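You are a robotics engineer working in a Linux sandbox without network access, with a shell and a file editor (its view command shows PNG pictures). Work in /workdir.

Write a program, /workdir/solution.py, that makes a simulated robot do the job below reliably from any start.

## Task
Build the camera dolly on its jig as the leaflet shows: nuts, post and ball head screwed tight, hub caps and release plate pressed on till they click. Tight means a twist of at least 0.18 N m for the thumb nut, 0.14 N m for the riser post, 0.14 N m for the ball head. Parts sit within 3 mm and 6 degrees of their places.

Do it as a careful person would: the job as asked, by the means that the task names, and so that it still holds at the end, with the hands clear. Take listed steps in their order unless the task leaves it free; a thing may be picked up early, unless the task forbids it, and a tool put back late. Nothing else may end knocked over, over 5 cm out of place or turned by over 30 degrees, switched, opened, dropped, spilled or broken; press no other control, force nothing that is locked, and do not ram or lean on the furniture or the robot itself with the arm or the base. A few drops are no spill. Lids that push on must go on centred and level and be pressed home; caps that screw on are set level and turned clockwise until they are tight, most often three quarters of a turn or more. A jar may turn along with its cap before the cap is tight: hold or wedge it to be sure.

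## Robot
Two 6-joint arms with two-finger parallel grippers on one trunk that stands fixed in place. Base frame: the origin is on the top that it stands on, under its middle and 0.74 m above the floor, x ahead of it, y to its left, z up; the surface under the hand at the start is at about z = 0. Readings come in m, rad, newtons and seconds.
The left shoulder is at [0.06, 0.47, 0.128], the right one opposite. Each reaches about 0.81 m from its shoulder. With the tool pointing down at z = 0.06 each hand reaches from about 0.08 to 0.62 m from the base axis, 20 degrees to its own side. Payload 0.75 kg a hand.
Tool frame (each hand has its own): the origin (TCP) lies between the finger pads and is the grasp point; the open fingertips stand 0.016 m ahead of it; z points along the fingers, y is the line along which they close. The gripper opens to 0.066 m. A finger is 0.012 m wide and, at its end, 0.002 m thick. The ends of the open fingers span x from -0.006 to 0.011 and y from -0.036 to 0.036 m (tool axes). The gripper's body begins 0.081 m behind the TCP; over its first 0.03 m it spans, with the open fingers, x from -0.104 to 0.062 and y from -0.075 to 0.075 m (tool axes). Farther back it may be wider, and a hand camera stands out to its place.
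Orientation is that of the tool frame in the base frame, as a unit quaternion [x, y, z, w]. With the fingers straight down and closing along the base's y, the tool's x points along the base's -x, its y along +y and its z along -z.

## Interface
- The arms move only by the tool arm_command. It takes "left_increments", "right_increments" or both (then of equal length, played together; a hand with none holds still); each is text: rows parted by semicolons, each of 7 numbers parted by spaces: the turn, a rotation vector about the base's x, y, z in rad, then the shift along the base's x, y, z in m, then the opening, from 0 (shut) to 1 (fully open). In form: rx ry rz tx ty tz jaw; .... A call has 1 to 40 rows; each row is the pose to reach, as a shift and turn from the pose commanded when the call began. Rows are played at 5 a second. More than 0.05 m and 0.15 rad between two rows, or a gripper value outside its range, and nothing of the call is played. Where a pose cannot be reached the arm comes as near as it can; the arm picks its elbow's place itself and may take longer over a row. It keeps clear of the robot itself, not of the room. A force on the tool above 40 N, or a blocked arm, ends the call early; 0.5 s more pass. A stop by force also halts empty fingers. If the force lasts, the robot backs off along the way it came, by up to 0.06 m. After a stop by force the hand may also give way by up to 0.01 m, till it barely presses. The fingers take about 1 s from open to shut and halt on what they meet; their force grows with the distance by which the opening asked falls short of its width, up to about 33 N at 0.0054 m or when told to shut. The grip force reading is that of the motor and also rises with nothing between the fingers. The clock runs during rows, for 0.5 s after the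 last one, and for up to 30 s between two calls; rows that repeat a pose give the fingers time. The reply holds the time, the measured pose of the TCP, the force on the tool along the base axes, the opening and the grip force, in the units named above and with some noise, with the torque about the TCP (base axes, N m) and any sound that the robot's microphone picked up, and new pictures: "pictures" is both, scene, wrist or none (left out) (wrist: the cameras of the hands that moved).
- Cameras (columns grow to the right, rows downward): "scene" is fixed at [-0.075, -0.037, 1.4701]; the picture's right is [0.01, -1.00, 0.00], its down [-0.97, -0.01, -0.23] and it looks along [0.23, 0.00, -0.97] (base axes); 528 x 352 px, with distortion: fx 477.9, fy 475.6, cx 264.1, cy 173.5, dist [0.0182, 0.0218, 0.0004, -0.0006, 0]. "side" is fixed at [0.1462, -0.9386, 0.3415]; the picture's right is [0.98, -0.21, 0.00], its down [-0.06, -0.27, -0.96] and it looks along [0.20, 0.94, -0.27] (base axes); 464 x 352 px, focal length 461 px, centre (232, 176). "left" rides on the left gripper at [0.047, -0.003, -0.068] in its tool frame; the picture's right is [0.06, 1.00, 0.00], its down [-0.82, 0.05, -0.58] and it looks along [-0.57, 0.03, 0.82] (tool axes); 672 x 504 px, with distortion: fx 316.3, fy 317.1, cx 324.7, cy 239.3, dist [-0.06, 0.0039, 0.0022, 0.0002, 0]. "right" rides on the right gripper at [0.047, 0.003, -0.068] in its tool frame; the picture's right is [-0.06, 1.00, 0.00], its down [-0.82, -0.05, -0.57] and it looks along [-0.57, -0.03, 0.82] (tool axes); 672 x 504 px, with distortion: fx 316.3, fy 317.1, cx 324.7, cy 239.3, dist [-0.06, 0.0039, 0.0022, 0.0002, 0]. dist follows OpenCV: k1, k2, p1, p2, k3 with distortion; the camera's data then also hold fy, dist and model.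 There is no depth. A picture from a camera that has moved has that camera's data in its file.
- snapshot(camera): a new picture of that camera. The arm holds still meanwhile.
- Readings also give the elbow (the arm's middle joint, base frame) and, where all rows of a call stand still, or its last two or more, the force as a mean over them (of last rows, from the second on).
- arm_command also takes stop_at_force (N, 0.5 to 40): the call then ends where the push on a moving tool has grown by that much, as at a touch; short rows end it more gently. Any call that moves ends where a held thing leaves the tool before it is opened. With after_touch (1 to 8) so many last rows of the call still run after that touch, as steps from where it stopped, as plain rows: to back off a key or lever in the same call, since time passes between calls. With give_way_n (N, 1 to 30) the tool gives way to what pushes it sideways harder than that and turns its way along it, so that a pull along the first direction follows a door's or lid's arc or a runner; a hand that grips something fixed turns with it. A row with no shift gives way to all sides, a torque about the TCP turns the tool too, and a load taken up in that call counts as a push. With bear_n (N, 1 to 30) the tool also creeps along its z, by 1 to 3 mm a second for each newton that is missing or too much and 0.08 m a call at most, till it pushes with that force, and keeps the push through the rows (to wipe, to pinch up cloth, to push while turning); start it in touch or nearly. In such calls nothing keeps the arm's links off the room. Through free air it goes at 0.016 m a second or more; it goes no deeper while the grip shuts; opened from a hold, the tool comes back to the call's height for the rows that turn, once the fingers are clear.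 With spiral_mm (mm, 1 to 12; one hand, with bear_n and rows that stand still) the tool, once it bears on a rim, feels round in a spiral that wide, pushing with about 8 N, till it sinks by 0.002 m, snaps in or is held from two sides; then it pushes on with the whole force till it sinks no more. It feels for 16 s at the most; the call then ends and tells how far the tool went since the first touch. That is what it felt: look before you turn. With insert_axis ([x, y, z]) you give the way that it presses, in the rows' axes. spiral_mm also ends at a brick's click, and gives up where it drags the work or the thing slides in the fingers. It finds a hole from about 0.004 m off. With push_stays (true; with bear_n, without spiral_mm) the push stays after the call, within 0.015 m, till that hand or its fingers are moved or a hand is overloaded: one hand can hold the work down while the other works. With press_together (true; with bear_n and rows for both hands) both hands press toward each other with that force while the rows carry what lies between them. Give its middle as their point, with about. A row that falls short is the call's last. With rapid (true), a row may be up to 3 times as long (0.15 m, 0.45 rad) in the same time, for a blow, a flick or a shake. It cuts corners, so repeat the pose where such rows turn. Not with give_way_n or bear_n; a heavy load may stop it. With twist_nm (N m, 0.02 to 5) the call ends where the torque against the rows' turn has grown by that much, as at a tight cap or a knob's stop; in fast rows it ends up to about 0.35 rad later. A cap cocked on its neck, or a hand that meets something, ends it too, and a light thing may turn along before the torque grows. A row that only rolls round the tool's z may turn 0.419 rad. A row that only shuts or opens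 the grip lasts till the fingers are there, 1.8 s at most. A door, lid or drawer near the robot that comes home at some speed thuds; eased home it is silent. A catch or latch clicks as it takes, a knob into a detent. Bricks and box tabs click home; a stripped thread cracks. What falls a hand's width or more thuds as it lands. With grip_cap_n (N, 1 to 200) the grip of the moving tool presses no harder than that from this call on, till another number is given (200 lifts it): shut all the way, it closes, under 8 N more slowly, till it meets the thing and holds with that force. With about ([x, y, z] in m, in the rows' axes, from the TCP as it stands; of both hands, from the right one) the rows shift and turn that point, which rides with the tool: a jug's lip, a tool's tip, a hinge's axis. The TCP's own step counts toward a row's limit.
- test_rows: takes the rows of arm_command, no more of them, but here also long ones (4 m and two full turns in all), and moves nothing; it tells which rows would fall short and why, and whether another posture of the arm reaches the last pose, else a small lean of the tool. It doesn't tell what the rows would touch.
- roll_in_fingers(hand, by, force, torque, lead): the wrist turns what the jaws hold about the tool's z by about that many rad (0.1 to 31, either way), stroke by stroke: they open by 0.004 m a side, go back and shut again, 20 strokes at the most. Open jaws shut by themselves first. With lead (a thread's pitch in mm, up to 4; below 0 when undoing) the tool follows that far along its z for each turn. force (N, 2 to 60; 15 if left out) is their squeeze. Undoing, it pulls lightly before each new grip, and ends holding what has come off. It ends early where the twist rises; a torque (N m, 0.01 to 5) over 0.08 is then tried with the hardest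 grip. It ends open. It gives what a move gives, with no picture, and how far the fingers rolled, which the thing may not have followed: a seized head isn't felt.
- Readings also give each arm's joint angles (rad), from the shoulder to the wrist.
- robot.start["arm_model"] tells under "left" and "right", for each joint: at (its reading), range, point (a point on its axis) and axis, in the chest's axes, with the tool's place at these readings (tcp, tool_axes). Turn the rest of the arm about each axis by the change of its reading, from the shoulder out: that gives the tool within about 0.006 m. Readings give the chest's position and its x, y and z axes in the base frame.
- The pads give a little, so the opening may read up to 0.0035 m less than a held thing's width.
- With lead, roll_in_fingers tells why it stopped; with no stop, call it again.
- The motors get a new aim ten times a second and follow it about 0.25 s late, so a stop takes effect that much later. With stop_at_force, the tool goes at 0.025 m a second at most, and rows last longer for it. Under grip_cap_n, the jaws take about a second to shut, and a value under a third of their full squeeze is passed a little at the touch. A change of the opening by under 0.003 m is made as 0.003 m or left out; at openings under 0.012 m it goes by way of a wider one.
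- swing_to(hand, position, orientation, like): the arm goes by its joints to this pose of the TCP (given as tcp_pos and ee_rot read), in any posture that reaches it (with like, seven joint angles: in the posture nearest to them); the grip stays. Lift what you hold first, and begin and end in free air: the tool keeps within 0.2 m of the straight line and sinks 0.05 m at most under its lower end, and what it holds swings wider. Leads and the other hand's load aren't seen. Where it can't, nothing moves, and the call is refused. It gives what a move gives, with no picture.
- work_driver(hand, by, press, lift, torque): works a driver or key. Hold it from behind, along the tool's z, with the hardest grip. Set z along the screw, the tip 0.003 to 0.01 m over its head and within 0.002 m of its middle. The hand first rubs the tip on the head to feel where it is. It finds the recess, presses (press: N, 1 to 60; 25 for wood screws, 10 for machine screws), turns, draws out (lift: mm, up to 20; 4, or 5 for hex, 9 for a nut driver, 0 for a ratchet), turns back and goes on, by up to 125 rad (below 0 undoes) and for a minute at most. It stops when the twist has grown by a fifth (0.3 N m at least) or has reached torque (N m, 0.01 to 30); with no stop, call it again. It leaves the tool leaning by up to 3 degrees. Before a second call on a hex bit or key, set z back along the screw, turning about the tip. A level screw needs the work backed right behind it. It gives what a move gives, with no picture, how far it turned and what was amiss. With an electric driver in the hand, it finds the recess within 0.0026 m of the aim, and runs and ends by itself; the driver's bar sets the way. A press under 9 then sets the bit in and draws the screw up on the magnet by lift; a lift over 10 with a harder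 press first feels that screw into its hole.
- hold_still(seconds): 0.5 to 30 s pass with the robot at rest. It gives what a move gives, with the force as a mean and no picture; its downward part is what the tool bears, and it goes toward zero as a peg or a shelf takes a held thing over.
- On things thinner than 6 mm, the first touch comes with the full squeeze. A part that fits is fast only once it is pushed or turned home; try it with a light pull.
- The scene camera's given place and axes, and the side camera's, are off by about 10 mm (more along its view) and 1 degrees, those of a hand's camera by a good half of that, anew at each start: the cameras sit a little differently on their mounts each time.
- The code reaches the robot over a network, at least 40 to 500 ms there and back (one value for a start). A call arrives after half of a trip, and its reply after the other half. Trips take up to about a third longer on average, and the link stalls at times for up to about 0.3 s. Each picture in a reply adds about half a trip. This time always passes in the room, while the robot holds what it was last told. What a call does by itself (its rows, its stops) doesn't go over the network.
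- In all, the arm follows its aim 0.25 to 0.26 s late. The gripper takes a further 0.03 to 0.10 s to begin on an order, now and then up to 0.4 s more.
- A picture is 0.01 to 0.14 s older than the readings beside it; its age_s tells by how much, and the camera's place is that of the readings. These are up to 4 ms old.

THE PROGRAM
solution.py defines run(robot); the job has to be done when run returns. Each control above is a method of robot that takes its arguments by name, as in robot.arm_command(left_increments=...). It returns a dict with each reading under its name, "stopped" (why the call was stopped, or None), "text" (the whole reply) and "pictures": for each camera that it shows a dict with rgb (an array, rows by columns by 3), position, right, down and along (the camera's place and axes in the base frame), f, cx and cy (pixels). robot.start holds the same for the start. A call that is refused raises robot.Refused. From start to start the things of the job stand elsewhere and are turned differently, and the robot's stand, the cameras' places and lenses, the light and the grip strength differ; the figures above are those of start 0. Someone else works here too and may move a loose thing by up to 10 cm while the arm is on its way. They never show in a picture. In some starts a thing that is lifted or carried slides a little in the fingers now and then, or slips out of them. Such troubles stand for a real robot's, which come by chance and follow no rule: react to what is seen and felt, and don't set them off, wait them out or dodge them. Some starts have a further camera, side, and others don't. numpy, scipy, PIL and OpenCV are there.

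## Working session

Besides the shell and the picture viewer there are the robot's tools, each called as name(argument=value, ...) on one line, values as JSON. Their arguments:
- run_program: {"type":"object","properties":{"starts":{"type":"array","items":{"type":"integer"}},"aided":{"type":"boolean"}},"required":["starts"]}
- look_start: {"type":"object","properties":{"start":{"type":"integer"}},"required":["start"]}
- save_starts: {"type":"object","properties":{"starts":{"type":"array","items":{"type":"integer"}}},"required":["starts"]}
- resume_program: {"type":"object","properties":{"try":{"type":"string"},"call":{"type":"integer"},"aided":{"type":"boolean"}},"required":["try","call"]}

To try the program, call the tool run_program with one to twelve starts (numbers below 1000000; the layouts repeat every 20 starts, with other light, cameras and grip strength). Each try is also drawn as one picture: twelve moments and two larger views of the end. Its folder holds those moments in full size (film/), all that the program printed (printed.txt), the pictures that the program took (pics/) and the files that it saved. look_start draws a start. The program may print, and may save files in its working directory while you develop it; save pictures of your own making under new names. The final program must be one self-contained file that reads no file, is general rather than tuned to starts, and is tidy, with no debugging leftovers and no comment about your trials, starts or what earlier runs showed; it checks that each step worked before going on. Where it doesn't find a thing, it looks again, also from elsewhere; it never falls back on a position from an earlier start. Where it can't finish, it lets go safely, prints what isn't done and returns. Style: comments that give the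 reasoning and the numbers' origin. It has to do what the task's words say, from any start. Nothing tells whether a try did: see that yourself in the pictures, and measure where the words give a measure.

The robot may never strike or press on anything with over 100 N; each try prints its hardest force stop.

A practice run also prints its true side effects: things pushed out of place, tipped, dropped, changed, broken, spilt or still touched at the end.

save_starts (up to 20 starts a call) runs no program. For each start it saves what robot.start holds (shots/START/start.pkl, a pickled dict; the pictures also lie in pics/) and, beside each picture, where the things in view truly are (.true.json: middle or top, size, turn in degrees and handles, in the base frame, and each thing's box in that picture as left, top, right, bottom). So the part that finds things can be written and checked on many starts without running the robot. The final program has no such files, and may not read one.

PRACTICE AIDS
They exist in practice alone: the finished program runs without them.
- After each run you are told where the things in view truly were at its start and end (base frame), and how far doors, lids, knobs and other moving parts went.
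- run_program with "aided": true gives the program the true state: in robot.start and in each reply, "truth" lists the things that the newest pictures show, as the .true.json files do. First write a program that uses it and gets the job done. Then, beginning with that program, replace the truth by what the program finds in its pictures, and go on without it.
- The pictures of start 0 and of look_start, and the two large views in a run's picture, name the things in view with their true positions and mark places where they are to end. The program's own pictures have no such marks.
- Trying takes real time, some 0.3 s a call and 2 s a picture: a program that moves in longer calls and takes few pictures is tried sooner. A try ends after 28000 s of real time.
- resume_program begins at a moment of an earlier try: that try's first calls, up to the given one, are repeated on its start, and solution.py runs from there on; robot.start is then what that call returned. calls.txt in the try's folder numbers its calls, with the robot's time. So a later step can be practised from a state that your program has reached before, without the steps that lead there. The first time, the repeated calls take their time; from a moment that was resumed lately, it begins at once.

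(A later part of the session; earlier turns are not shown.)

```bash
cd /workdir; cat src/i_build.py | head -420
```

```text
# ---------------------------------------------------------------------------------------------
# Taking parts up and setting them down
# ---------------------------------------------------------------------------------------------

# N. The firm grip slips on a round part before it can overtighten it, and the light one lets a
# wheel swivel into line with its pin.
FULL_GRIP, FIRM_GRIP, LIGHT_GRIP = 200, 20, 12


class Handler(Planner):
    def forget(self, part):
        self.parts.remove(part)
        self.last_seen[part.kind] = part.middle
        if part.seat:
            part.seat.occupy(None)

    def lose(self, part):
        self.forget(part)
        raise Trouble(f'the {part.kind.name} is not where it was')

    def holds(self, arm):
        """The pads give by up to 3.5 mm."""
        return -4.5 * MM < arm.width - arm.grasp.width < 2 * MM

    def look_in_hand(self, view):
        """A part between the pads may shift along them and pitch, but hardly otherwise. One view
        tells depth poorly, so it is taken to have stayed put unless it fits clearly better
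        elsewhere. Returns if it was made out."""
        arm, part, R = view.arm, view.arm.held, view.tool[:3, :3]
        part.T = view.tool @ arm.grip
        L = np.block([[R, -skew(part.T[:3, 3] - carry(view.tool, PAD)) @ R], [0 * R, R]])
        stayed, slid = (L * np.r_[np.multiply(shift, MM), np.multiply(turn, DEG)] for shift, turn in
                        (([0.4, 0.4, 0.4], [0.7, 1.5, 1]), ([2, 0.5, 2], [1, 3, 1.5])))
        best = self.sight(part, part.T, [view], stayed @ stayed.T)
        other = self.sight(part, part.T, [view], slid @ slid.T, 6 * slid @ slid.T)
        best = other if other.score > max(best.score + 0.08, 0.5) else best
        part.T = best.T if best.score > FOUND else part.T
        arm.grip = inv(view.tool) @ part.T
        trace('   grip', gap(arm.grip @ arm.grasp.T, np.eye(4)) * 1e3)
        return self.holds(arm) and best.score > FOUND

    def look_at_seat(self, seat, views):
        """Places a seat by what bears it, from the deck up. Each mounted part is fitted anew
        from its own seat, level and home, so that errors don't pile up from look to look."""
        bearer = seat.bearer
        if bearer is self.deck:
            return self.track_deck(views)
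        below = bearer.seat
        self.look_at_seat(below, views)
        found = self.sight(bearer, below.T @ below.turn(bearer.T), views,
                           spread(1, 0.05, 0.05, 1.5))
        if found.score > FOUND:
            self.move(bearer, shifted(found.T, -below.T[:3, 2] * below.offset(found.T)[1]))

    def look_on_seat(self, seat, views):
        """Finds how the part on a seat sits. One view tells depth poorly, so the part is taken
        to be on the seat's axis unless it fits clearly better off it. Returns if it was found."""
        part, R = seat.part, seat.T[:3, :3]
        self.look_at_seat(seat, views)
        L = np.kron(np.eye(2), R) * np.r_[np.array([0.5, 0.5, 2]) * MM, np.array([1, 1, 3]) * DEG]
        best = max((self.sight(part, seat.out(out) @ seat.turn(part.T), views, L @ L.T)
                    for out in (0, np.clip(seat.offset(part.T)[1], 3 * MM, seat.entry))),
                   key=lambda f: f.score)
        if best.score < 0.62:
            cov = spread(1.5, 1.5, 1.5, 3)
            free = self.sight(part, part.T, views, cov, 4 * cov)
            best = free if free.score > best.score + 0.1 else best
        if best.score > FOUND:
            part.T = best.T
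        trace('on seat', part.kind.name, '%.2f' % best.score, np.array(seat.offset(part.T)) * [1e3, 1e3, 1 / DEG])
        return best.score > FOUND

    def grab(self, part, way):
        """Looks at a part from close by and, unless it lies otherwise than the way was planned
        for, closes the fingers on it."""
        arm, grasp, seat = way.arm, way.grasp, part.seat
        self.park(self.other(arm))
        arm.jaw = min(grasp.width + 2 * way.slack, OPEN)
        self.travel(arm, self.backed(arm, way.tool), picture=True)
        view = self.picture(arm)
        if not (self.look_on_seat(seat, [view]) if seat else self.track_lying(part, view)):
            self.lose(part)
        if seat and not seat.bears(part):
            seat.occupy(None)
        tool = arm.leaned(part.T @ way.turn @ grasp.T, 4 * DEG)
        change = gap(tool, way.tool)
        if norm(change[:3]) > 8 * MM or norm(change[3:]) > 10 * DEG:
            return False
        self.failures[arm, grasp] += 1
        arm.slide((self.backed(arm, tool, 18 * MM), 10 * MM), (tool, 5 * MM))
        arm.settle(tool, 1.6 * MM, (1.2 if part.kind in (CAPS, PLATES) else 1.8) * MM)
        arm.set_jaw(0, grip_cap_n=FULL_GRIP)
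        trace('  grabbed w %.1f of %.1f' % (arm.width * 1e3, grasp.width * 1e3), gap(arm.tool(), tool) * 1e3, arm.force)
        # The fingers centre the part between them; otherwise it stays where it was seen.
        off = (tool[:3, 3] - arm.tool()[:3, 3]) @ tool[:3, :3] * [1, 0, 1]
        arm.held, arm.grasp, arm.grip = part, grasp, shifted(inv(tool) @ part.T @ way.turn, off)
        if not self.holds(arm):
            self.let_go(arm)
            self.lose(part)
        self.failures[arm, grasp] -= 1
        return True

    def lift(self, arm):
        """Lifts a part straight up or, if something hangs over it, first out from under that."""
        part, things, tool = arm.held, self.obstacles(arm, arm.held), arm.tool()
        movers = [(part.shape, part.T), *fingers(tool, arm.width)]

        def ease(shift):
            stages = [shift * k / 4 for k in (1, 2, 3, 4)]
            stages += [shift + EZ * up for up in np.arange(6, 60, 6) * MM]
            return np.mean([min(3 * MM, 3 * room) for room in (
                self.room([(shape, shifted(T, by)) for shape, T in movers], things, 2 * MM)
                for by in stages)]) - norm(shift[:2]) / 300

        shifts = [EZ * 28 * MM]
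        if ease(shifts[0]) < 2.8 * MM:
            shifts += [spin @ np.array([aside, 0, up]) * MM for spin in SPINS[::2]
                       for aside, up in ((12, 20), (25, 12), (45, 10))]
        arm.slide((arm.leaned(shifted(tool, max(shifts, key=ease))), 7 * MM))

    def back_off(self, arm):
        """Draws the empty fingers back and returns a view of where they were."""
        arm.slide((self.backed(arm, arm.tool(), 12 * MM, 0), 6 * MM),
                  (self.backed(arm, arm.tool()), 12 * MM), picture=True)
        return self.picture(arm)

    def let_go(self, arm):
        slack, _ = self.elbow_room(arm, arm.grasp, arm.tool(),
                                   self.obstacles(arm, arm.held, other_arm=False))
        arm.held, width = None, max(arm.width, arm.grasp.width)
        arm.set_jaw(width + 2 * max(slack, 3 * MM), grip_cap_n=FULL_GRIP)
        return self.back_off(arm)

    def set_down(self, arm, place):
        part, grasp = arm.held, arm.grasp
        way = self.way_at(arm, grasp, part, place, setting_down=True)
        if way is None:
            raise Trouble(f'the {part.kind.name} cannot be set down there')
        self.travel(arm, arm.leaned(shifted(way.tool, EZ * HOVER)), picture=True)
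        view = self.picture(arm)
        self.look_in_hand(view)
        around = place[:3, 3] * [1, 1, 0] + EZ * MAT_Z + np.concatenate(
            [rod((d, 0)) for d in (20, 40, 60)])
        around = around[(ground(around, -3 * MM) > 0)
                        & in_sight(view, around, [(part.shape, part.T)])]
        x, y = view.project(around).astype(int).T
        if (~greenish(cv2.medianBlur(view.rgb, 15))[y, x]).sum() > 8:
            self.taken.append(place[:3, 3] * [1, 1, 0])
            raise Trouble('something lies where a part was to be set down')
        place = place @ way.turn
        tipped = place if grasp.tip is None else rested(part.shape, place @ grasp.tip)
        tool = arm.leaned(tipped @ inv(arm.grip), 4 * DEG)
        arm.slide((arm.leaned(shifted(tool, EZ * 10 * MM)), 10 * MM),
                  (shifted(tool, -EZ * 1.5 * MM), 3 * MM))
        trace('  down', gap(arm.tool(), tool) * 1e3, arm.force)
        view = self.let_go(arm)
        part.T = place
        if not self.track_lying(part, view):
            self.lose(part)

    def fetch(self, seat, arms):
        """Gets a part for a seat into a hand that can put it on, and returns that arm. A part
        that is on the seat already is held where it is."""
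        kind, part = seat.kind, None
        for _ in range(8):
            known = sum(p.kind is kind for p in self.parts)
            if known < COUNTS[kind] and (kind in self.last_seen or not self.loose(kind)):
                self.search(kind, self.last_seen.pop(kind, None))
            seat.occupy(seat.part or next(filter(seat.bears, self.loose(kind)), None))
            parts = [seat.part] if seat.part else [part] if part else self.loose(kind)
            plan = self.plan_in_place(seat, arms) if seat.part else self.plan(seat, parts, arms)
            if plan is None:    # a fresh look may show them otherwise
                for part in parts:
                    self.forget(part)
                raise Trouble(f'there is no way to take the {kind.name} to its place')
            part, way, place = plan
            if self.grab(part, way):
                if not part.seat:
                    self.lift(way.arm)
                if place is None:
                    return way.arm
                self.set_down(way.arm, place)
        raise Trouble(f'no {kind.name} could be got ready')

    def empty_hand(self, arm):
        """Lets go of a part where it is borne already, and otherwise sets it down on the mat: in
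        one of the ways that it rests or, failing these, as it is held."""
        part = arm.held
        arm.set_jaw(0, grip_cap_n=FULL_GRIP)
        if arm.width < 3 * MM and not part.seat:
            arm.held = None
            self.forget(part)
        elif part.seat or abs(rested(part.shape, part.T)[2, 3] - part.T[2, 3]) < 4 * MM:
            self.let_go(arm)
        else:
            for rests in (part.kind.rests, [part.T[2, :3]]):
                ways = [(self.way_at(arm, arm.grasp, part, T, setting_down=True), T)
                        for T in self.places(part, rests)]
                if any(way for way, _ in ways):
                    _, place = min((pair for pair in ways if pair[0]), key=lambda p: p[0].cost)
                    return self.set_down(arm, place)
            raise Trouble(f'there is nowhere to set the {part.kind.name} down')


# ---------------------------------------------------------------------------------------------
# Putting parts on
# ---------------------------------------------------------------------------------------------

ROLL_END = 2.95         # the wrist rolls 3.05 rad each way
QUICK_ROLL = 0.41       # the most that a row may roll
HARDEST_PUSH = 38       # N, just short of the robot's own stop


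class Builder(Handler):
    @property
    def clicked(self):
        return any(arm.clicked for arm in self.arms)

    def tool_for(self, arm, seat, turn, out, lean):
        """The tool's pose that has the part in hand so far out from its seat."""
        tool = seat.out(out) @ turn @ inv(arm.grip)
        return arm.leaned(tool, lean, carry(inv(tool), seat.out(out)[:3, 3]))

    def stir(self, arm, seat, tool, radius):
        """Circles and twists the part about where the tool's pose given would have it."""
        R, lead, legs = seat.T[:3, :3], carry(tool, arm.grip[:3, 3]), []
        for k in range(1, 17):
            a, size = k * np.pi / 4, min(k / 3, 1, (16 - k) / 4)
            twist = rot(R[:, 2] * 3 * DEG * size * np.sin(1.5 * a))
            round_about = R @ [np.cos(a), np.sin(a), 0] * radius * size
            legs.append((pose(twist, lead - twist @ lead + round_about) @ tool, 12 * MM))
        arm.slide(*legs)

    def slide_on(self, arm, seat, turn):
        """Slides the part in hand on, a few millimetres at a time so that it bears only lightly
        if it catches, and stirs it where it does. Returns if it went as far as it should."""
        part, axis, aside, caught = arm.held, seat.T[:3, 2], np.zeros(3), 0

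        def tool_at(out):
            return shifted(self.tool_for(arm, seat, turn, out, 4.5 * DEG), aside)

        goal = out = seat.offset(part.T)[1]
        while (out > seat.stop + 1.5 * MM or goal > seat.stop - 1.5 * MM) and not self.clicked:
            goal = out - 6.5 * MM if part.seat and not caught else min(out, seat.entry) - 4.5 * MM
            goal = max(goal, seat.stop - 3 * MM)
            if caught > 2:
                return False
            if caught:
                self.stir(arm, seat, tool_at(goal), (0.2 + 1.2 * caught) * MM)
            else:
                near = seat.entry + 4 * MM
                lead_in = [(tool_at(near), 5 * MM)] if out > near else []
                arm.slide(*lead_in, (tool_at(goal), 3 * MM))
            off, out, _ = seat.offset(part.T)
            trace('  pushed' if not caught else '  stirred', 'to %.1f' % (goal * 1e3), carry(inv(seat.T), (part.T @ inv(turn))[:3, 3]) * 1e3, '%.1f' % (seat.offset(part.T)[2] / DEG), arm.force)
            if off > 5.5 * MM:      # it has glanced off
                return False
            caught = caught + 1 if out > goal + 2.5 * MM else 0
            if out < seat.entry - 2 * MM:
                # Once it is on, the part itself tells where the axis is, if only up to its play.
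                seat.occupy(part)
                aside = 0.6 * ((part.T @ inv(turn))[:3, 3] - seat.out(out)[:3, 3])
        seat.occupy(part)
        return True

    def insert(self, arm, seat):
        """Lines the part in hand up with its seat, as both are seen, and slides it on."""
        part = arm.held
        grip = LIGHT_GRIP if part.kind is WHEELS else FULL_GRIP
        if part.seat and (seat.spun or self.slide_on(arm, seat, seat.turn(part.T))):
            return
        way = self.way_on(arm, arm.grasp, part, seat)
        if way is None:
            raise Trouble(f'the {part.kind.name} cannot be brought to its place')
        for _ in range(3):
            off, out, _ = seat.offset(part.T)
            if off < 20 * MM and out < seat.entry + 5 * MM:
                away = seat.T[:3, 2] * (seat.entry + 8 * MM - out)
                arm.slide((arm.leaned(shifted(arm.tool(), away), 2 * DEG), 5 * MM),
                          grip_cap_n=FULL_GRIP)
            seat.occupy(None)
            seat.spun = 0
            self.travel(arm, self.tool_for(arm, seat, way.turn, seat.entry + 14 * MM, 12 * DEG),
                        picture=True)
            view = self.picture(arm)
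            if not self.look_in_hand(view):
                raise Trouble(f'the {part.kind.name} in the fingers cannot be made out')
            self.look_at_seat(seat, [view])
            if grip != FULL_GRIP:
                arm.expect(arm.play([arm.aim], grip_cap_n=grip))
            if self.slide_on(arm, seat, way.turn):
                return
        raise Trouble(f'the {part.kind.name} does not go on')

    # -- screwing -----------------------------------------------------------------------------

    def regrip(self, arm, seat):
        """Opens the fingers, rolls them back as far as the part's shape lets, and shuts them
        about the stud's axis again."""
        part, arm.held = arm.held, None
        square, axis = not part.kind.round, seat.T[:3, 2]
        out = max(seat.stop - part.kind.lead * seat.spun / 2 / np.pi, 0)
        part.T = seat.out(out) @ seat.turn(part.T)
        back = arm.roll(arm.q) + ROLL_END
        back = back // (np.pi / 2) * np.pi / 2 if square else back
        R = turn_onto(arm.tool()[:3, 2], -axis) @ arm.tool()[:3, :3]
        # The fingers hold it a little nearer to its foot while it is still high on the thread,
        # which leaves them room for error both ways.
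        at = seat.out(out / 2 + arm.grasp.T[2, 3])[:3, 3]
        tool, tolerance = arm.leaned(pose(rot(axis * back) @ R, at), 4.5 * DEG), 1.6 * MM + out / 3
        wide = OPEN if square else arm.grasp.width + 12 * MM
        arm.set_jaw(wide)
        # Swept round where they are, the fingers would catch on an axle or on a part's corners.
        above = pose(R, at + axis * (18 if square else 5) * MM)
        arm.slide((arm.leaned(above, 5.5 * DEG), 4 * MM))
        trace('   above', gap(arm.tool(), above)[:3] * 1e3)
        arm.expect(arm.roll_to(arm.roll(arm.q) - back, QUICK_ROLL))
        arm.slide((tool, 4 * MM))
        for _ in range(3):
            arm.settle(tool, 1.8 * MM, tolerance)
            trace('   regrip', gap(arm.tool(), tool) * 1e3, arm.force, 'bend %.2f' % (arm.q[2] - arm.crook))
            arm.set_jaw(0, grip_cap_n=FIRM_GRIP)
            trace('   w %.1f' % (arm.width * 1e3), gap(arm.tool(), tool)[:3] * 1e3, arm.force, '%.2f' % arm.twist)
            # The square clamp's two widths differ by 3.3 mm.
            if (abs(arm.width - arm.grasp.width) < (6.5 if square else 4.5) * MM
                    and abs(gap(tool, arm.tool())[:3] @ axis) < tolerance + 1.5 * MM):
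                arm.held, arm.grip = part, inv(arm.tool()) @ part.T
                return
            arm.set_jaw(wide)
        self.back_off(arm)
        raise Trouble(f'the {part.kind.name} cannot be gripped on its stud')

    def bear_down(self, arm, seat, grip):
        """A light push keeps the deck down in its jig and lets the hand follow the thread."""
        arm.expect(arm.play([arm.aim_to_push(-7 * seat.T[:3, 2])], grip_cap_n=grip))

    def tighten(self, arm, seat, step, friction):
        """Turns on by steps to nearly half as much again as the torque asked, which allows for
        the reading's noise (0.03 N m), or until the fingers slip. Returns if the part is tight."""
        if arm.roll(arm.q) > ROLL_END - 13 * step:
            self.regrip(arm, seat)
        self.bear_down(arm, seat, FULL_GRIP)
        start, twists = arm.roll(arm.q), [0]
        for _ in range(12):
            arm.expect(arm.roll_to(arm.roll(arm.aim) + step, step))
            twists.append(arm.twist - friction)
            trace('   tighten %.3f lag %.3f twist %.2f' % (arm.roll(arm.q), arm.roll(arm.aim - arm.q), arm.twist))
            if np.mean(twists[-2:]) > 1.45 * seat.kind.torque:
                return True
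        seat.spun += arm.roll(arm.q) - start
        return np.mean(twists[-4:]) > 1.2 * seat.kind.torque

    def screw(self, arm, seat):
        """Turns the part down in strokes until it is snug, and tightens it. Returns if that took
        about as many turns as the thread has."""
        kind, idle_twists = seat.kind, [0.04]       # the wrist's own friction, as it usually is
        whole = 2 * np.pi * seat.stop / kind.lead
        # A stop on torque acts a quarter of a second late, so the last tenth is turned slowly:
        # the more so for post and head, whose torque rises by 6 N m a rad against a nut's 0.45.
        slow, step = (0.14, 0.07) if kind is NUTS else (0.05, 0.018)
        # Strokes that the part evidently didn't follow (it is seen to 1.5 mm) don't count.
        sunk = seat.stop - seat.offset(arm.held.T)[1] + 1.5 * MM
        seat.spun = np.clip(2 * np.pi * sunk / kind.lead, 0, seat.spun)
        most = max(seat.spun, whole) + 3 * np.pi
        for _ in range(16):
            if seat.spun > most:
                break
            if arm.roll(arm.q) > ROLL_END - 0.4:
                self.regrip(arm, seat)
            self.bear_down(arm, seat, FIRM_GRIP)
            start, free = arm.roll(arm.q), 0.91 * whole - seat.spun
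            if free > 0.4:
                stop = arm.roll_to(min(start + free, ROLL_END), QUICK_ROLL, twist_nm=0.14)
            else:
                stop = arm.roll_to(ROLL_END, slow, twist_nm=0.1)
            seat.spun += arm.roll(arm.q) - start
            trace('  stroke %.2f to %.2f twist %.2f spun %.1f' % (start, arm.roll(arm.q), arm.twist, seat.spun), bool(stop), arm.force, 'w %.1f' % (arm.width * 1e3), 'out %.1f' % (seat.offset(arm.held.T)[1] * 1e3))
            if not stop:
                idle_twists.append(arm.twist)
            elif 'torque' not in stop:
                arm.expect(stop)
            elif self.tighten(arm, seat, step, np.clip(np.median(idle_twists), 0.04, 0.1)):
                return seat.spun > 0.85 * whole
        raise Trouble(f'the {kind.name} does not get tight')

    # -- pressing -----------------------------------------------------------------------------

    def play_together(self, aims):
        """Takes each arm to its aim, in one call. Returns if that was stopped."""
        first, *others = aims
        rows = {name: text for arm, aim in aims.items()
                for name, text in arm.rows([(arm.aim + aim) / 2, aim, aim]).items()}
        first.call('arm_command', **rows, pictures='none')
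        for arm in others:
            arm.take(first.reply)
        return any([arm.arrive(aim) for arm, aim in aims.items()])

    def press(self, directions):
        """Has each arm push its way, harder and harder, until there is a click. The last push
        runs into the robot's own stop, which lets a little more force through for a moment."""
        starts = {arm: arm.tool() for arm in directions}
        forces = dict.fromkeys(directions, 12.0)
        for left in range(9, 0, -1):
            if self.clicked or any(norm(gap(arm.tool(), T)[:3]) > 10 * MM
                                   for arm, T in starts.items()):
                break
            stop = self.play_together({arm: arm.aim_to_push(way * forces[arm])
                                       for arm, way in directions.items()})
            for arm in directions:
                trace('   press', arm.name, '%.0f' % forces[arm], gap(arm.tool(), starts[arm]) * 1e3, arm.force, self.clicked, 'w %.1f' % (arm.width * 1e3))
                forces[arm] += 12 if left == 2 else min(7, HARDEST_PUSH - norm(arm.force))
            if stop:
                break
        self.play_together({arm: arm.aim_for(arm.q, 0) for arm in directions})

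    def press_cap(self, arm, seat):
        """The push that a cap takes would slide the mat, so the other hand pushes back, with a
        fingertip each side of the far wheel's hub."""
```

```bash
cd /workdir; sed -n 420,560p src/i_build.py
```

```text
        fingertip each side of the far wheel's hub."""
        brace, outward, axle = self.other(arm), seat.T[:3, 2], seat.bearer.seat.bearer
        face = 2 * axle.middle - seat.T[:3, 3]
        R = axes(unit(outward - 1.2 * EZ), np.cross(outward, EZ))
        R = R if R[2, 0] > 0 else R @ rot(EZ * np.pi)
        tool = pose(R, face - R @ np.array([9, 0, 16]) * MM)
        brace.jaw = 26 * MM
        self.travel(brace, shifted(tool, -outward * 25 * MM))
        try:
            brace.slide((shifted(tool, outward * 2 * MM), 5 * MM))
            trace('  braced', gap(brace.tool(), tool) * 1e3, brace.force)
            self.press({arm: -outward, brace: outward})
        finally:
            brace.slide((shifted(tool, -outward * 25 * MM), 8 * MM))

    def press_plate(self, arm, part):
        """Gripping fingers would land on the clamp's stops, so the plate is pressed from above,
        with a fingertip each side of its screw."""
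        top, tip = carry(part.T, EZ * 9 * MM), np.array([3, 0, 16]) * MM

        def effort(tool):
            q = arm.solve(tool, 0.2)
            return np.inf if q is None else np.abs(q - arm.q).max()

        tool = min((arm.leaned(pose(R, top - R @ tip), 4 * DEG, tip) for R in SPINS @ DOWN),
                   key=effort)
        arm.jaw = 18 * MM
        arm.slide((arm.leaned(shifted(tool, EZ * 14 * MM)), 6 * MM),
                  (shifted(tool, -EZ * 3 * MM), 4 * MM))
        trace('  on plate', gap(arm.tool(), tool) * 1e3, arm.force, self.clicked)
        self.press({arm: -EZ})
        self.back_off(arm)

    # -- the job ------------------------------------------------------------------------------

    def inspect(self, seat, view, good):
        """Checks how a part sits. Two more views are taken before it is given up."""
        part = seat.part
        if self.look_on_seat(seat, [view]) and good(part):
            return
        if not self.look_on_seat(seat, [view, *self.look_round(part.middle, 0.15)]):
            self.lose(part)
        if not good(part):
            seat.occupy(part if seat.bears(part) else None)
            raise Trouble(f'the {part.kind.name} is not home')

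    def put_on(self, seat, arms):
        """Marks the part as mounted if it has clicked, has come tight at the end of its thread,
        or is seen to be home."""
        kind, arm = seat.kind, self.fetch(seat, arms)
        part = arm.held
        self.insert(arm, seat)
        if kind.torque:
            part.mounted = self.screw(arm, seat)
        elif kind is CAPS and not self.clicked:
            self.press_cap(arm, seat)
        view = self.let_go(arm)
        if kind is PLATES and not self.clicked:
            self.inspect(seat, view, seat.rests)
            self.press_plate(arm, part)
        if kind in (CAPS, PLATES) and not self.clicked:
            raise Trouble(f'the {kind.name} did not click')
        if not (part.mounted or self.clicked):
            self.inspect(seat, view, seat.is_home)
        part.mounted = True

    def mount(self, seat, arms):
        """Puts a part on a seat and makes it fast, starting anew after trouble. Returns it."""
        kind, attempts = seat.kind, 7
        for arm in self.arms:
            arm.clicked = False
        while True:
            holder = next((arm for arm in self.arms if arm.held), None)
            if holder and (self.clicked or seat.bears(holder.held)):
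                seat.occupy(holder.held)
            part = seat.part
            if part and not holder and (part.mounted or self.clicked and kind in (CAPS, PLATES)):
                part.T = seat.T @ seat.turn(part.T) if kind is HEADS else seat.T
                part.mounted = True
                return part
            if attempts < -2 * bool(holder):
                raise Trouble(f'the {kind.name} could not be put on')
            try:
                if holder:
                    self.empty_hand(holder)
                else:
                    self.put_on(seat, arms)
            except Trouble as trouble:
                print(f'{kind.name}: {trouble}')
                trace('TROUBLE', trouble)
                attempts -= 1

    def build(self):
        """The leaflet's steps. The far seats come first, as fewer parts can be got to them."""
        deck, ends, across = self.deck, (STUD_X, -STUD_X), rot(EZ * 90 * DEG)
        axles = [self.mount(Seat(AXLES, deck, pose(across, [x, 0, CHANNEL_Z]), 27.5), self.arms)
                 for x in ends]
        for x in ends:
            self.mount(Seat(NUTS, deck, pose(p=[x, 0, CHANNEL_Z + 16 * MM]), 11.5, 6.5), self.arms)
        wheels = []
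        for axle, arm in itertools.product(axles, self.arms):
            outward = EX * arm.side
            T = pose(axes(outward, EY), (outward * 35 + EZ * 8) * MM)
            wheels.append((self.mount(Seat(WHEELS, axle, T, 32.3), [arm]), arm))
        for wheel, arm in wheels:
            self.mount(Seat(CAPS, wheel, pose(p=EZ * 22.3 * MM), 10, 3), [arm])
        post = self.mount(Seat(POSTS, deck, pose(p=EZ * DECK_Z), 8.5, 4.8), self.arms)
        head = self.mount(Seat(HEADS, post, pose(p=EZ * 36 * MM), 8, 4.8), self.arms)
        self.mount(Seat(PLATES, head, pose(p=EZ * 52.5 * MM), 4, 3.5), self.arms)

    def withdraw(self):
        """Leaves both hands open and clear of the work."""
        for arm in self.arms:
            try:
                if arm.held and not arm.held.seat:      # no spot was found to set it down
                    self.park(arm)
                    drop = gap(rested(arm.held.shape, arm.held.T), arm.held.T)[:3]
                    with contextlib.suppress(Trouble):      # a touch ends the move early
                        arm.slide((shifted(arm.tool(), drop), 5 * MM), stop_at_force=15)
                if arm.held:
                    self.let_go(arm)
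                arm.jaw = OPEN
                self.park(arm)
            except Trouble as trouble:
                print(trouble)


def run(robot):
    builder = Builder(robot)
    try:
        builder.survey()
        builder.build()
    except Trouble as trouble:
        missing = collections.Counter(COUNTS) - collections.Counter(
            part.kind for part in builder.parts if part.mounted)
        print(f'Stopped, as {trouble}. Not mounted:',
              ', '.join(f'{count} x {kind.name}' for kind, count in missing.items()))
    builder.withdraw()
```

```bash
cd /workdir; cat src/a_head.py src/e_arm.py
```

```text
"""Builds the camera dolly."""
import collections
import contextlib
import itertools

import cv2
import numpy as np
from scipy.spatial import ConvexHull
from scipy.spatial.transform import Rotation

cv2.setNumThreads(1)
MM = 1e-3
DEG = np.pi / 180
EX, EY, EZ = np.eye(3)


# ---------------------------------------------------------------------------------------------
# Poses (4 x 4 matrices)
# ---------------------------------------------------------------------------------------------

def rot(v):
    """The rotation matrix of a rotation vector."""
    return cv2.Rodrigues(np.array(v, float))[0]


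def rotvec(R):
    return Rotation.from_matrix(R).as_rotvec()


def pose(R=np.eye(3), p=(0, 0, 0)):
    T = np.eye(4)
    T[:3, :3], T[:3, 3] = R, p
    return T


def inv(T):
    return pose(T[:3, :3].T, -T[:3, :3].T @ T[:3, 3])


def carry(T, points):
    return np.asarray(points, float) @ T[:3, :3].T + T[:3, 3]


def shifted(T, by):
    return pose(T[:3, :3], T[:3, 3] + by)


def nudged(T, step):
    """T shifted by step[:3] and turned about its own origin by step[3:], in the outer axes."""
    return pose(rot(step[3:]) @ T[:3, :3], T[:3, 3] + step[:3])


def gap(A, B):
    """The step that nudges B onto A."""
    return np.concatenate([A[:3, 3] - B[:3, 3], rotvec(A[:3, :3] @ B[:3, :3].T)])


def norm(v):
    return float(np.sqrt(np.dot(v, v)))


def unit(v):
    return np.asarray(v, float) / (norm(v) + 1e-12)


def angle(a, b):
    return float(np.arccos(np.clip(unit(a) @ unit(b), -1, 1)))


def skew(v):
    return np.array([[0, -v[2], v[1]], [v[2], 0, -v[0]], [-v[1], v[0], 0]])


def axes(z, y):
    """The rotation with that z axis whose y axis comes nearest to y."""
    z = unit(z)
    y = unit(y - z * (z @ y))
    return np.array([skew(y) @ z, y, z]).T


def turn_onto(a, b):
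    """The least rotation that takes direction a to direction b."""
    return rot(unit(skew(a) @ b) * angle(a, b))


DOWN = axes(-EZ, EY)


# ---------------------------------------------------------------------------------------------
# An arm: kinematics, self-calibration and motion
# ---------------------------------------------------------------------------------------------

class Trouble(Exception):
    """A step didn't work out."""


OPEN = 66 * MM
PAD = np.array([0, 0, 12]) * MM
# The camera's nominal place on the tool, as given for the left hand; the right is its mirror.
CAMERA_AXES = np.array([[0.0595, -0.8167, -0.574], [0.9982, 0.0487, 0.0345], [0, -0.575, 0.818]])
CAMERA_AT = np.array([47, -3, -68.4]) * MM
# Each motor stops short of its aim by its friction, and sags under its load (rad per N m).
# Measured on moves through free air; the shoulder's friction grows with its load.
FRICTION = np.array([2.8, 7, 8.5, 2, 4.5, 6]) * 1e-3
FRICTION_PER_LOAD = np.array([0, 1.7, 0, 0, 0, 0]) * 1e-3
SAG = np.array([0, 3.7, 2.2, 18, 18, 0]) * 1e-3
COMPLIANCE = np.array([6.3, 4.1, 3.1, 18, 18, 77]) * 1e-3     # how far a motor lags for each N m
# What calibration finds, with its spread beforehand: six joint offsets, six joints' give under
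# load, the camera's shift and turn on the tool, and the base's shift and turn on the mat.
CALIBRATION_SPREAD = np.r_[[0.012] * 3, [0.04] * 3, 1e-4, 1e-3, 2e-3, 6e-3, 6e-3, 3e-3,
                           [5 * MM] * 3, [0.4 * DEG] * 3, 0.06, 0.06, 1 * MM, 2e-3, 2e-3, 0.05]
MODEL_ERROR = np.r_[[0.35 * MM] * 3, [0.08 * DEG] * 3]      # what the calibrated model leaves


class Arm:
    """Joint angles q are those that the motors read; tool(q) is where the tool truly is."""

    def __init__(self, robot, name):
        self.robot, self.name = robot, name
        self.side = 1 if name == 'left' else -1
        model, joints = robot.start['arm_model'][name], [0, 1, 3, 4, 5, 6]
        points = np.array(model['point'])
        self.shoulder = points[1] + robot.start['chest position']
        self.upper, self.fore = norm(points[3] - points[1]), norm(points[5] - points[3])
        self.hand = norm(model['tcp'] - points[5])
        reach = points[3] - points[1]
        self.crook = np.arctan2(norm(reach[:2]), reach[2]) - model['at'][1]
        self.sense = np.array([-self.side, 1, 1, -self.side, 1, -self.side])
        self.limits = np.array(model['range'])[joints]
        mirror = np.diag([1, self.side, 1])
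        u, _, vt = np.linalg.svd(mirror @ CAMERA_AXES @ np.diag([self.side, 1, 1]))
        self.nominal_camera = pose(u @ vt, mirror @ CAMERA_AT)
        self.gain = colour_gain(robot.start['pictures'][name]['rgb'])
        # Until the mat has been seen, take it to lie under the hands' starting height.
        self.first_guess = np.zeros(24)
        self.first_guess[18] = -robot.start[name + '_tcp_pos'][0]
        self.set_calibration(self.first_guess.copy())
        self.cov = np.diag(CALIBRATION_SPREAD ** 2)
        self.sightings = []
        self.jaw, self.clicked = OPEN, False
        self.held = self.grasp = self.grip = None     # a part, how it was taken, its pose in the tool
        self.take(robot.start)
        self.aim = self.q.copy()

    # -- kinematics ---------------------------------------------------------------------------

    def chain(self, q):
        """The tool's pose in the base frame, and each joint's point and axis."""
        a = q * self.sense
        R0 = rot(EZ * a[0])
        elbow = self.shoulder + R0 @ rot(EY * (a[1] + self.crook))[:, 2] * self.upper
        R2 = R0 @ rot(EY * (a[1] + a[2]))
        wrist = elbow + R2[:, 2] * self.fore
        R3 = R2 @ rot(EZ * a[3])
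        R5 = R3 @ rot(EY * a[4]) @ rot(EZ * a[5])
        points = np.array([self.shoulder, self.shoulder, elbow, wrist, wrist, wrist])
        hinges = np.array([EZ, R0[:, 1], R0[:, 1], R2[:, 2], R3[:, 1], R5[:, 2]])
        return pose(R5, wrist + R5[:, 2] * self.hand), points, hinges * self.sense[:, None]

    def unchain(self, T):
        """The joint angles (elbow up, wrist bent down) of a pose in the base frame, or None."""
        W = T[:3, 3] - T[:3, 2] * self.hand - self.shoulder
        c = (W @ W - self.upper ** 2 - self.fore ** 2) / (2 * self.upper * self.fore)
        if abs(c) > 1:
            return None
        bend = np.arccos(c)
        lean = (np.arctan2(norm(W[:2]), W[2])
                - np.arctan2(self.fore * np.sin(bend), self.upper + self.fore * c))
        swing = np.arctan2(W[1], W[0])
        M = (rot(EZ * swing) @ rot(EY * (lean + bend))).T @ T[:3, :3]
        return self.sense * [swing, lean - self.crook, bend + self.crook,
                             np.arctan2(M[1, 2], M[0, 2]), np.arccos(np.clip(M[2, 2], -1, 1)),
                             np.arctan2(M[2, 1], -M[2, 0])]

    def load(self, q):
        """The joints' torques from the arm's own weight, taken as three lumps of 7 to 8 N."""
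        T, points, hinges = self.chain(q)
        lumps = np.array([points[1:3].mean(0), points[2:4].mean(0), carry(T, [-0.01, 0, -0.11])])
        weights = np.array([7.8, 6.9, 7.8]) * (np.arange(6)[:, None] < [2, 4, 6])
        lever = weights @ lumps - weights.sum(1)[:, None] * points
        return hinges[:, 1] * lever[:, 0] - hinges[:, 0] * lever[:, 1]

    def set_calibration(self, x):
        self.calibration = x
        self.offsets, self.give = x[:6], x[6:12]
        self.camera = nudged(self.nominal_camera, x[12:18])
        self.base = self.foot = nudged(np.eye(4), x[18:])

    def tool(self, q=None):
        q = self.q if q is None else q
        return self.base @ self.chain(q + self.offsets + self.give * self.load(q))[0]

    def solve(self, T, margin=0.04):
        """The readings at which the tool truly has that pose, or None if out of range."""
        q = self.unchain(inv(self.base) @ T)
        if q is None:
            return None
        q = q - self.offsets
        q = q - self.give * self.load(q)
        ok = np.all((q > self.limits[:, 0] + margin) & (q < self.limits[:, 1] - margin))
        # A straight elbow or wrist would leave the motors' way in doubt.
        return q if ok and q[2] > self.crook + 0.1 and q[4] > 0.25 else None

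    def roll(self, q):
        """The wrist's angle about the tool's z: clockwise, seen from behind the fingers."""
        return q[5] * self.sense[5]

    def overreach(self, T):
        """The level shift that the wrist would need for the elbow to keep a bend of 0.5 rad.
        Straighter than that, half a millimetre in the aim moves the hand by several in height."""
        W = T[:3, 3] - T[:3, 2] * self.hand - carry(self.base, self.shoulder)
        span = np.sqrt(max(((self.upper + self.fore) * np.cos(0.25)) ** 2 - W[2] ** 2, 0))
        return unit(W * [1, 1, 0]) * min(span - norm(W[:2]), 0)

    def drawn_in(self, T):
        return shifted(T, self.overreach(T))

    def leaned(self, T, most=12 * DEG, pivot=PAD):
        """T leaned about a point of the tool as far as the arm's reach calls for, or may be."""
        pivot = carry(T, pivot)
        lever = T[:3, 3] - T[:3, 2] * self.hand - pivot
        turn = np.cross(lever, self.overreach(T)) / (lever @ lever)
        R = rot(unit(turn) * min(norm(turn), most))
        return pose(R, pivot - R @ pivot) @ T

    def body(self, q, width):
        """The shapes and poses of fingers, hand and forearm."""
        T, points, _ = self.chain(q + self.offsets + self.give * self.load(q))
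        forearm = pose(turn_onto(EZ, points[3] - points[2]), points[2])
        return [*fingers(self.base @ T, width), (HAND, self.base @ T),
                (FOREARM, self.base @ forearm)]

    # -- calibration --------------------------------------------------------------------------

    def camera_model(self, q):
        """The camera's pose at these readings and its slope by the calibration values."""
        load = self.load(q)
        T, points, hinges = self.chain(q + self.offsets + self.give * load)
        T, points, hinges = self.foot @ T, carry(self.foot, points), hinges @ self.foot[:3, :3].T
        C = T @ self.camera
        J = np.zeros((6, 24))
        J[:, :6] = np.r_[np.cross(hinges, C[:3, 3] - points).T, hinges.T]
        J[:, 6:12] = J[:, :6] * load
        J[:3, 12:15] = J[3:, 15:18] = T[:3, :3]
        J[:, 18:] = np.eye(6)
        J[:3, 21:] = -skew(C[:3, 3] - self.foot[:3, 3])
        return C, J

    def calibrate(self):
        for _ in range(3 if len(self.sightings) < 8 else 1):
            H = np.diag(CALIBRATION_SPREAD ** -2)
            b = H @ (self.first_guess - self.calibration)
            for q, seen, weight in self.sightings:
                C, J = self.camera_model(q)
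                H, b = H + J.T @ weight @ J, b + J.T @ weight @ gap(seen, C)
            self.cov = np.linalg.inv(H)
            self.set_calibration(self.calibration + self.cov @ b)

    def locate(self, view, free):
        """Finds where in the mat's frame a view was taken. One taken with the arm free of
        contact also adds to the calibration. If the view shows that the mat has been pushed
        along the bench, this returns how the bench has moved in the mat's frame."""
        expected, J = self.camera_model(view.q)
        cov = J @ self.cov @ J.T + np.diag((MODEL_ERROR * (1.5 if free else 6)) ** 2)
        lines, slid = view.grid_points(), None
        info = view.place(lines, expected, cov)
        if info is None and free and len(self.sightings) > 5:
            slip = np.eye(6)[:, [0, 1, 5]]
            slip[:3, 2] = np.cross(EZ, expected[:3, 3])
            slip = slip * [4 * MM, 5 * MM, 1 * DEG]
            if view.place(lines, expected, cov + slip @ slip.T) is not None:
                R = rot(EZ * gap(view.T, expected)[5])
                slid = pose(R, (view.T[:3, 3] - R @ expected[:3, 3]) * [1, 1, 0])
        elif info is not None and free:
            if np.linalg.eigvalsh(info * np.outer(MODEL_ERROR, MODEL_ERROR))[0] > 0.1:
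                weight = np.linalg.inv(np.linalg.inv(info) + np.diag(MODEL_ERROR ** 2))
                self.sightings.append((view.q, view.T, weight))
                self.calibrate()
        trace('   view', self.name, lines and len(lines[0]), view.on_grid, gap(view.T, expected) * 1e3, 'SLID' * (slid is not None))
        view.tool = view.T @ inv(self.camera)
        # What the calibration leaves unexplained holds for the moves near this view too.
        self.base = shifted(self.base, gap(view.tool, self.tool(view.q))[:3])
        return slid

    def move_base(self, by):
        self.sightings = [(q, by @ seen, weight) for q, seen, weight in self.sightings]
        for x in (self.first_guess, self.calibration):
            x[18:] = gap(by @ nudged(np.eye(4), x[18:]), np.eye(4))
        self.set_calibration(self.calibration)

    # -- readings and motion ------------------------------------------------------------------

    def take(self, reply):
        """Notes a reply's readings. The angles come in steps of 1.5 mrad and the TCP to 0.1 mm,
        so the TCP sharpens them."""
        get = lambda what: reply[f'{self.name}_{what}']
        q = np.delete(get('joint angles'), 2)
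        T, points, hinges = self.chain(q)
        J = np.cross(hinges, T[:3, 3] - points).T
        self.q = q + J.T @ np.linalg.solve(J @ J.T + 0.015 * np.eye(3), get('tcp_pos') - T[:3, 3])
        self.width, self.force = get('gripper_width'), np.array(get('contact_force'))
        self.reply, self.fresh = reply, (reply.get('pictures') or {}).get(self.name)
        self.twist = -T[:3, 2] @ get('moment')      # what the wrist spends on turning clockwise
        self.clicked |= any(line.startswith('heard') and ('snap' in line or 'click' in line)
                            for line in reply.get('text', '').splitlines())
        if self.held:
            self.held.T = self.tool() @ self.grip

    def call(self, control, **arguments):
        try:
            self.take(getattr(self.robot, control)(**arguments))
        except self.robot.Refused as refusal:
            raise Trouble(f'the {self.name} arm refused a move: {refusal}') from None

    def view(self):
        """The picture that came with the last reply, or else a new one."""
        if self.fresh is None:
            self.play([self.aim], picture=True)
        view, self.fresh = View(self.fresh, self.gain), None
        view.arm, view.q, view.width = self, self.q, self.width
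        return view

    def aim_for(self, q, heading):
        """The motors' aim that brings them to q while they turn the ways given (-1 to 1)."""
        load = self.load(q)
        friction = FRICTION + FRICTION_PER_LOAD * np.abs(load)
        return q - SAG * load + heading * friction

    def aim_to_push(self, force):
        """The motors' aim at which the pads, if held up where they are, push with that force.
        The arm is far stiffer some ways than others, so this isn't simply ahead of them."""
        T, points, hinges = self.chain(self.q)
        torques = np.cross(hinges, carry(T, PAD) - points) @ (force @ self.base[:3, :3])
        return self.aim_for(self.q, 0) + COMPLIANCE * torques

    def rows(self, aims):
        """The argument of arm_command that leads the motors through these aims."""
        steps = [gap(self.chain(aim)[0], self.chain(self.aim)[0]) for aim in aims]
        return {self.name + '_increments': ';'.join(
            ' '.join('%.6f' % v for v in (*step[3:], *step[:3], self.jaw / OPEN))
            for step in steps)}

    def arrive(self, aim):
        """Notes the end of a call that led to that aim. Returns why it stopped short, if so."""
        self.aim = aim
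        note(self)
        stop = self.reply['stopped'] or ('out of reach' in self.reply['text'] and 'no reach')
        if stop:
            trace('   stop', stop)
            self.resync()
        return stop

    def play(self, aims, picture=False, **options):
        """Sends the motors through these aims, a row each. Returns why they stopped, if so."""
        for first in range(0, len(aims), 40):
            batch = aims[first:first + 40]
            self.call('arm_command', **self.rows(batch), **options,
                      pictures='wrist' if picture and first + 40 >= len(aims) else 'none')
            stop = self.arrive(batch[-1])
            if stop:
                return stop
        return None

    def expect(self, stop):
        if stop:
            raise Trouble(f'the {self.name} arm was stopped: {stop}')

    def swing(self, aim):
        """Sets the motors' aim outright, which rows (being increments) cannot."""
        T = self.chain(aim)[0]
        self.call('swing_to', hand=self.name, position=T[:3, 3].tolist(),
                  orientation=Rotation.from_matrix(T[:3, :3]).as_quat().tolist(),
                  like=np.insert(aim, 2, 0).tolist())
        self.aim = aim

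    def resync(self):
        self.swing(self.aim_for(self.q, 0))

    def aims_along(self, path):
        """Aims for a path of readings, with each motor led by its friction. A motor makes up
        about half of its lag in a row, so it turns back later than the path does."""
        aims, heading, at = [], np.zeros(6), self.q
        for q in path:
            step = (q - at) / 2
            heading, at = np.clip(heading + step / 0.4e-3, -1, 1), at + step
            aims.append(self.aim_for(q, heading))
        return aims

    def follow(self, path, picture=False, **options):
        """A picture is older than its readings, so the arm first comes to rest for it."""
        aims, rows, last = self.aims_along(path), [], self.aim
        for aim in aims:
            step = gap(self.chain(aim)[0], self.chain(last)[0])
            n = int(max(norm(step[:3]) / 0.046, norm(step[3:]) / 0.14)) + 1
            rows += [last + (aim - last) * k / n for k in range(1, n + 1)]
            last = aim
        return self.play(rows + [last] * 2 * picture, picture, **options)

    def slide(self, *legs, **options):
        """Goes straight from pose to pose. A leg is a pose and the most that a row may shift."""
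        path, start = [], self.tool()
        for end, step in legs:
            way = gap(end, start)
            n = int(max(norm(way[:3]) / step, norm(way[3:]) / (6 * step))) + 1
            path += [self.solve(nudged(start, way * k / n)) for k in range(1, n + 1)]
            start = end
        if any(q is None for q in path) or np.abs(np.diff([self.q, *path], axis=0)).max() > 0.6:
            raise Trouble('a straight move is out of reach')
        self.expect(self.follow(path, **options))

    def set_jaw(self, width, **options):
        """Works the fingers. The aim is put where the arm is, lest it creep on meanwhile."""
        self.jaw = min(width, OPEN)
        self.expect(self.play([self.aim_for(self.q, 0)] * 4, **options))

    def roll_to(self, angle, rate, **options):
        """Rolls the wrist by at most rate a row. The rows do nothing else: only then may they be
        quick, and only then does a stop on torque watch the roll."""
        by = angle - self.roll(self.aim)
        n = int(abs(by) / rate - 1e-6) + 1
        return self.play([self.aim + np.eye(6)[5] * self.sense[5] * by * k / n
                          for k in range(1, n + 1)], **options)

    def joint_path(self, start, end):
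        n = int(np.max(np.abs(end - start) / [0.07, 0.07, 0.09, 0.13, 0.13, 0.13])) + 1
        return [start + (end - start) * k / n for k in range(1, n + 1)]

    def settle(self, T, across, along):
        """Each move ends a little off, at random. This corrects the pads' place if it is off by
        more than given across the fingers or along them. It spares the elbow, which sticks."""
        share = np.array([1, 1, 0.3, 1, 1, 0])
        for _ in range(4):
            miss = carry(T, PAD) - carry(self.tool(), PAD)
            trace('   settle', -miss * 1e3)
            if norm(miss @ T[:3, :2]) < across and abs(miss @ T[:3, 2]) < along:
                return
            tool, points, hinges = self.chain(self.q)
            J = np.cross(hinges, carry(tool, PAD) - points).T * share
            step = share * (J.T @ np.linalg.solve(J @ J.T + 1e-3 * np.eye(3), miss))
            self.expect(self.follow([self.q + step] * 2))
```

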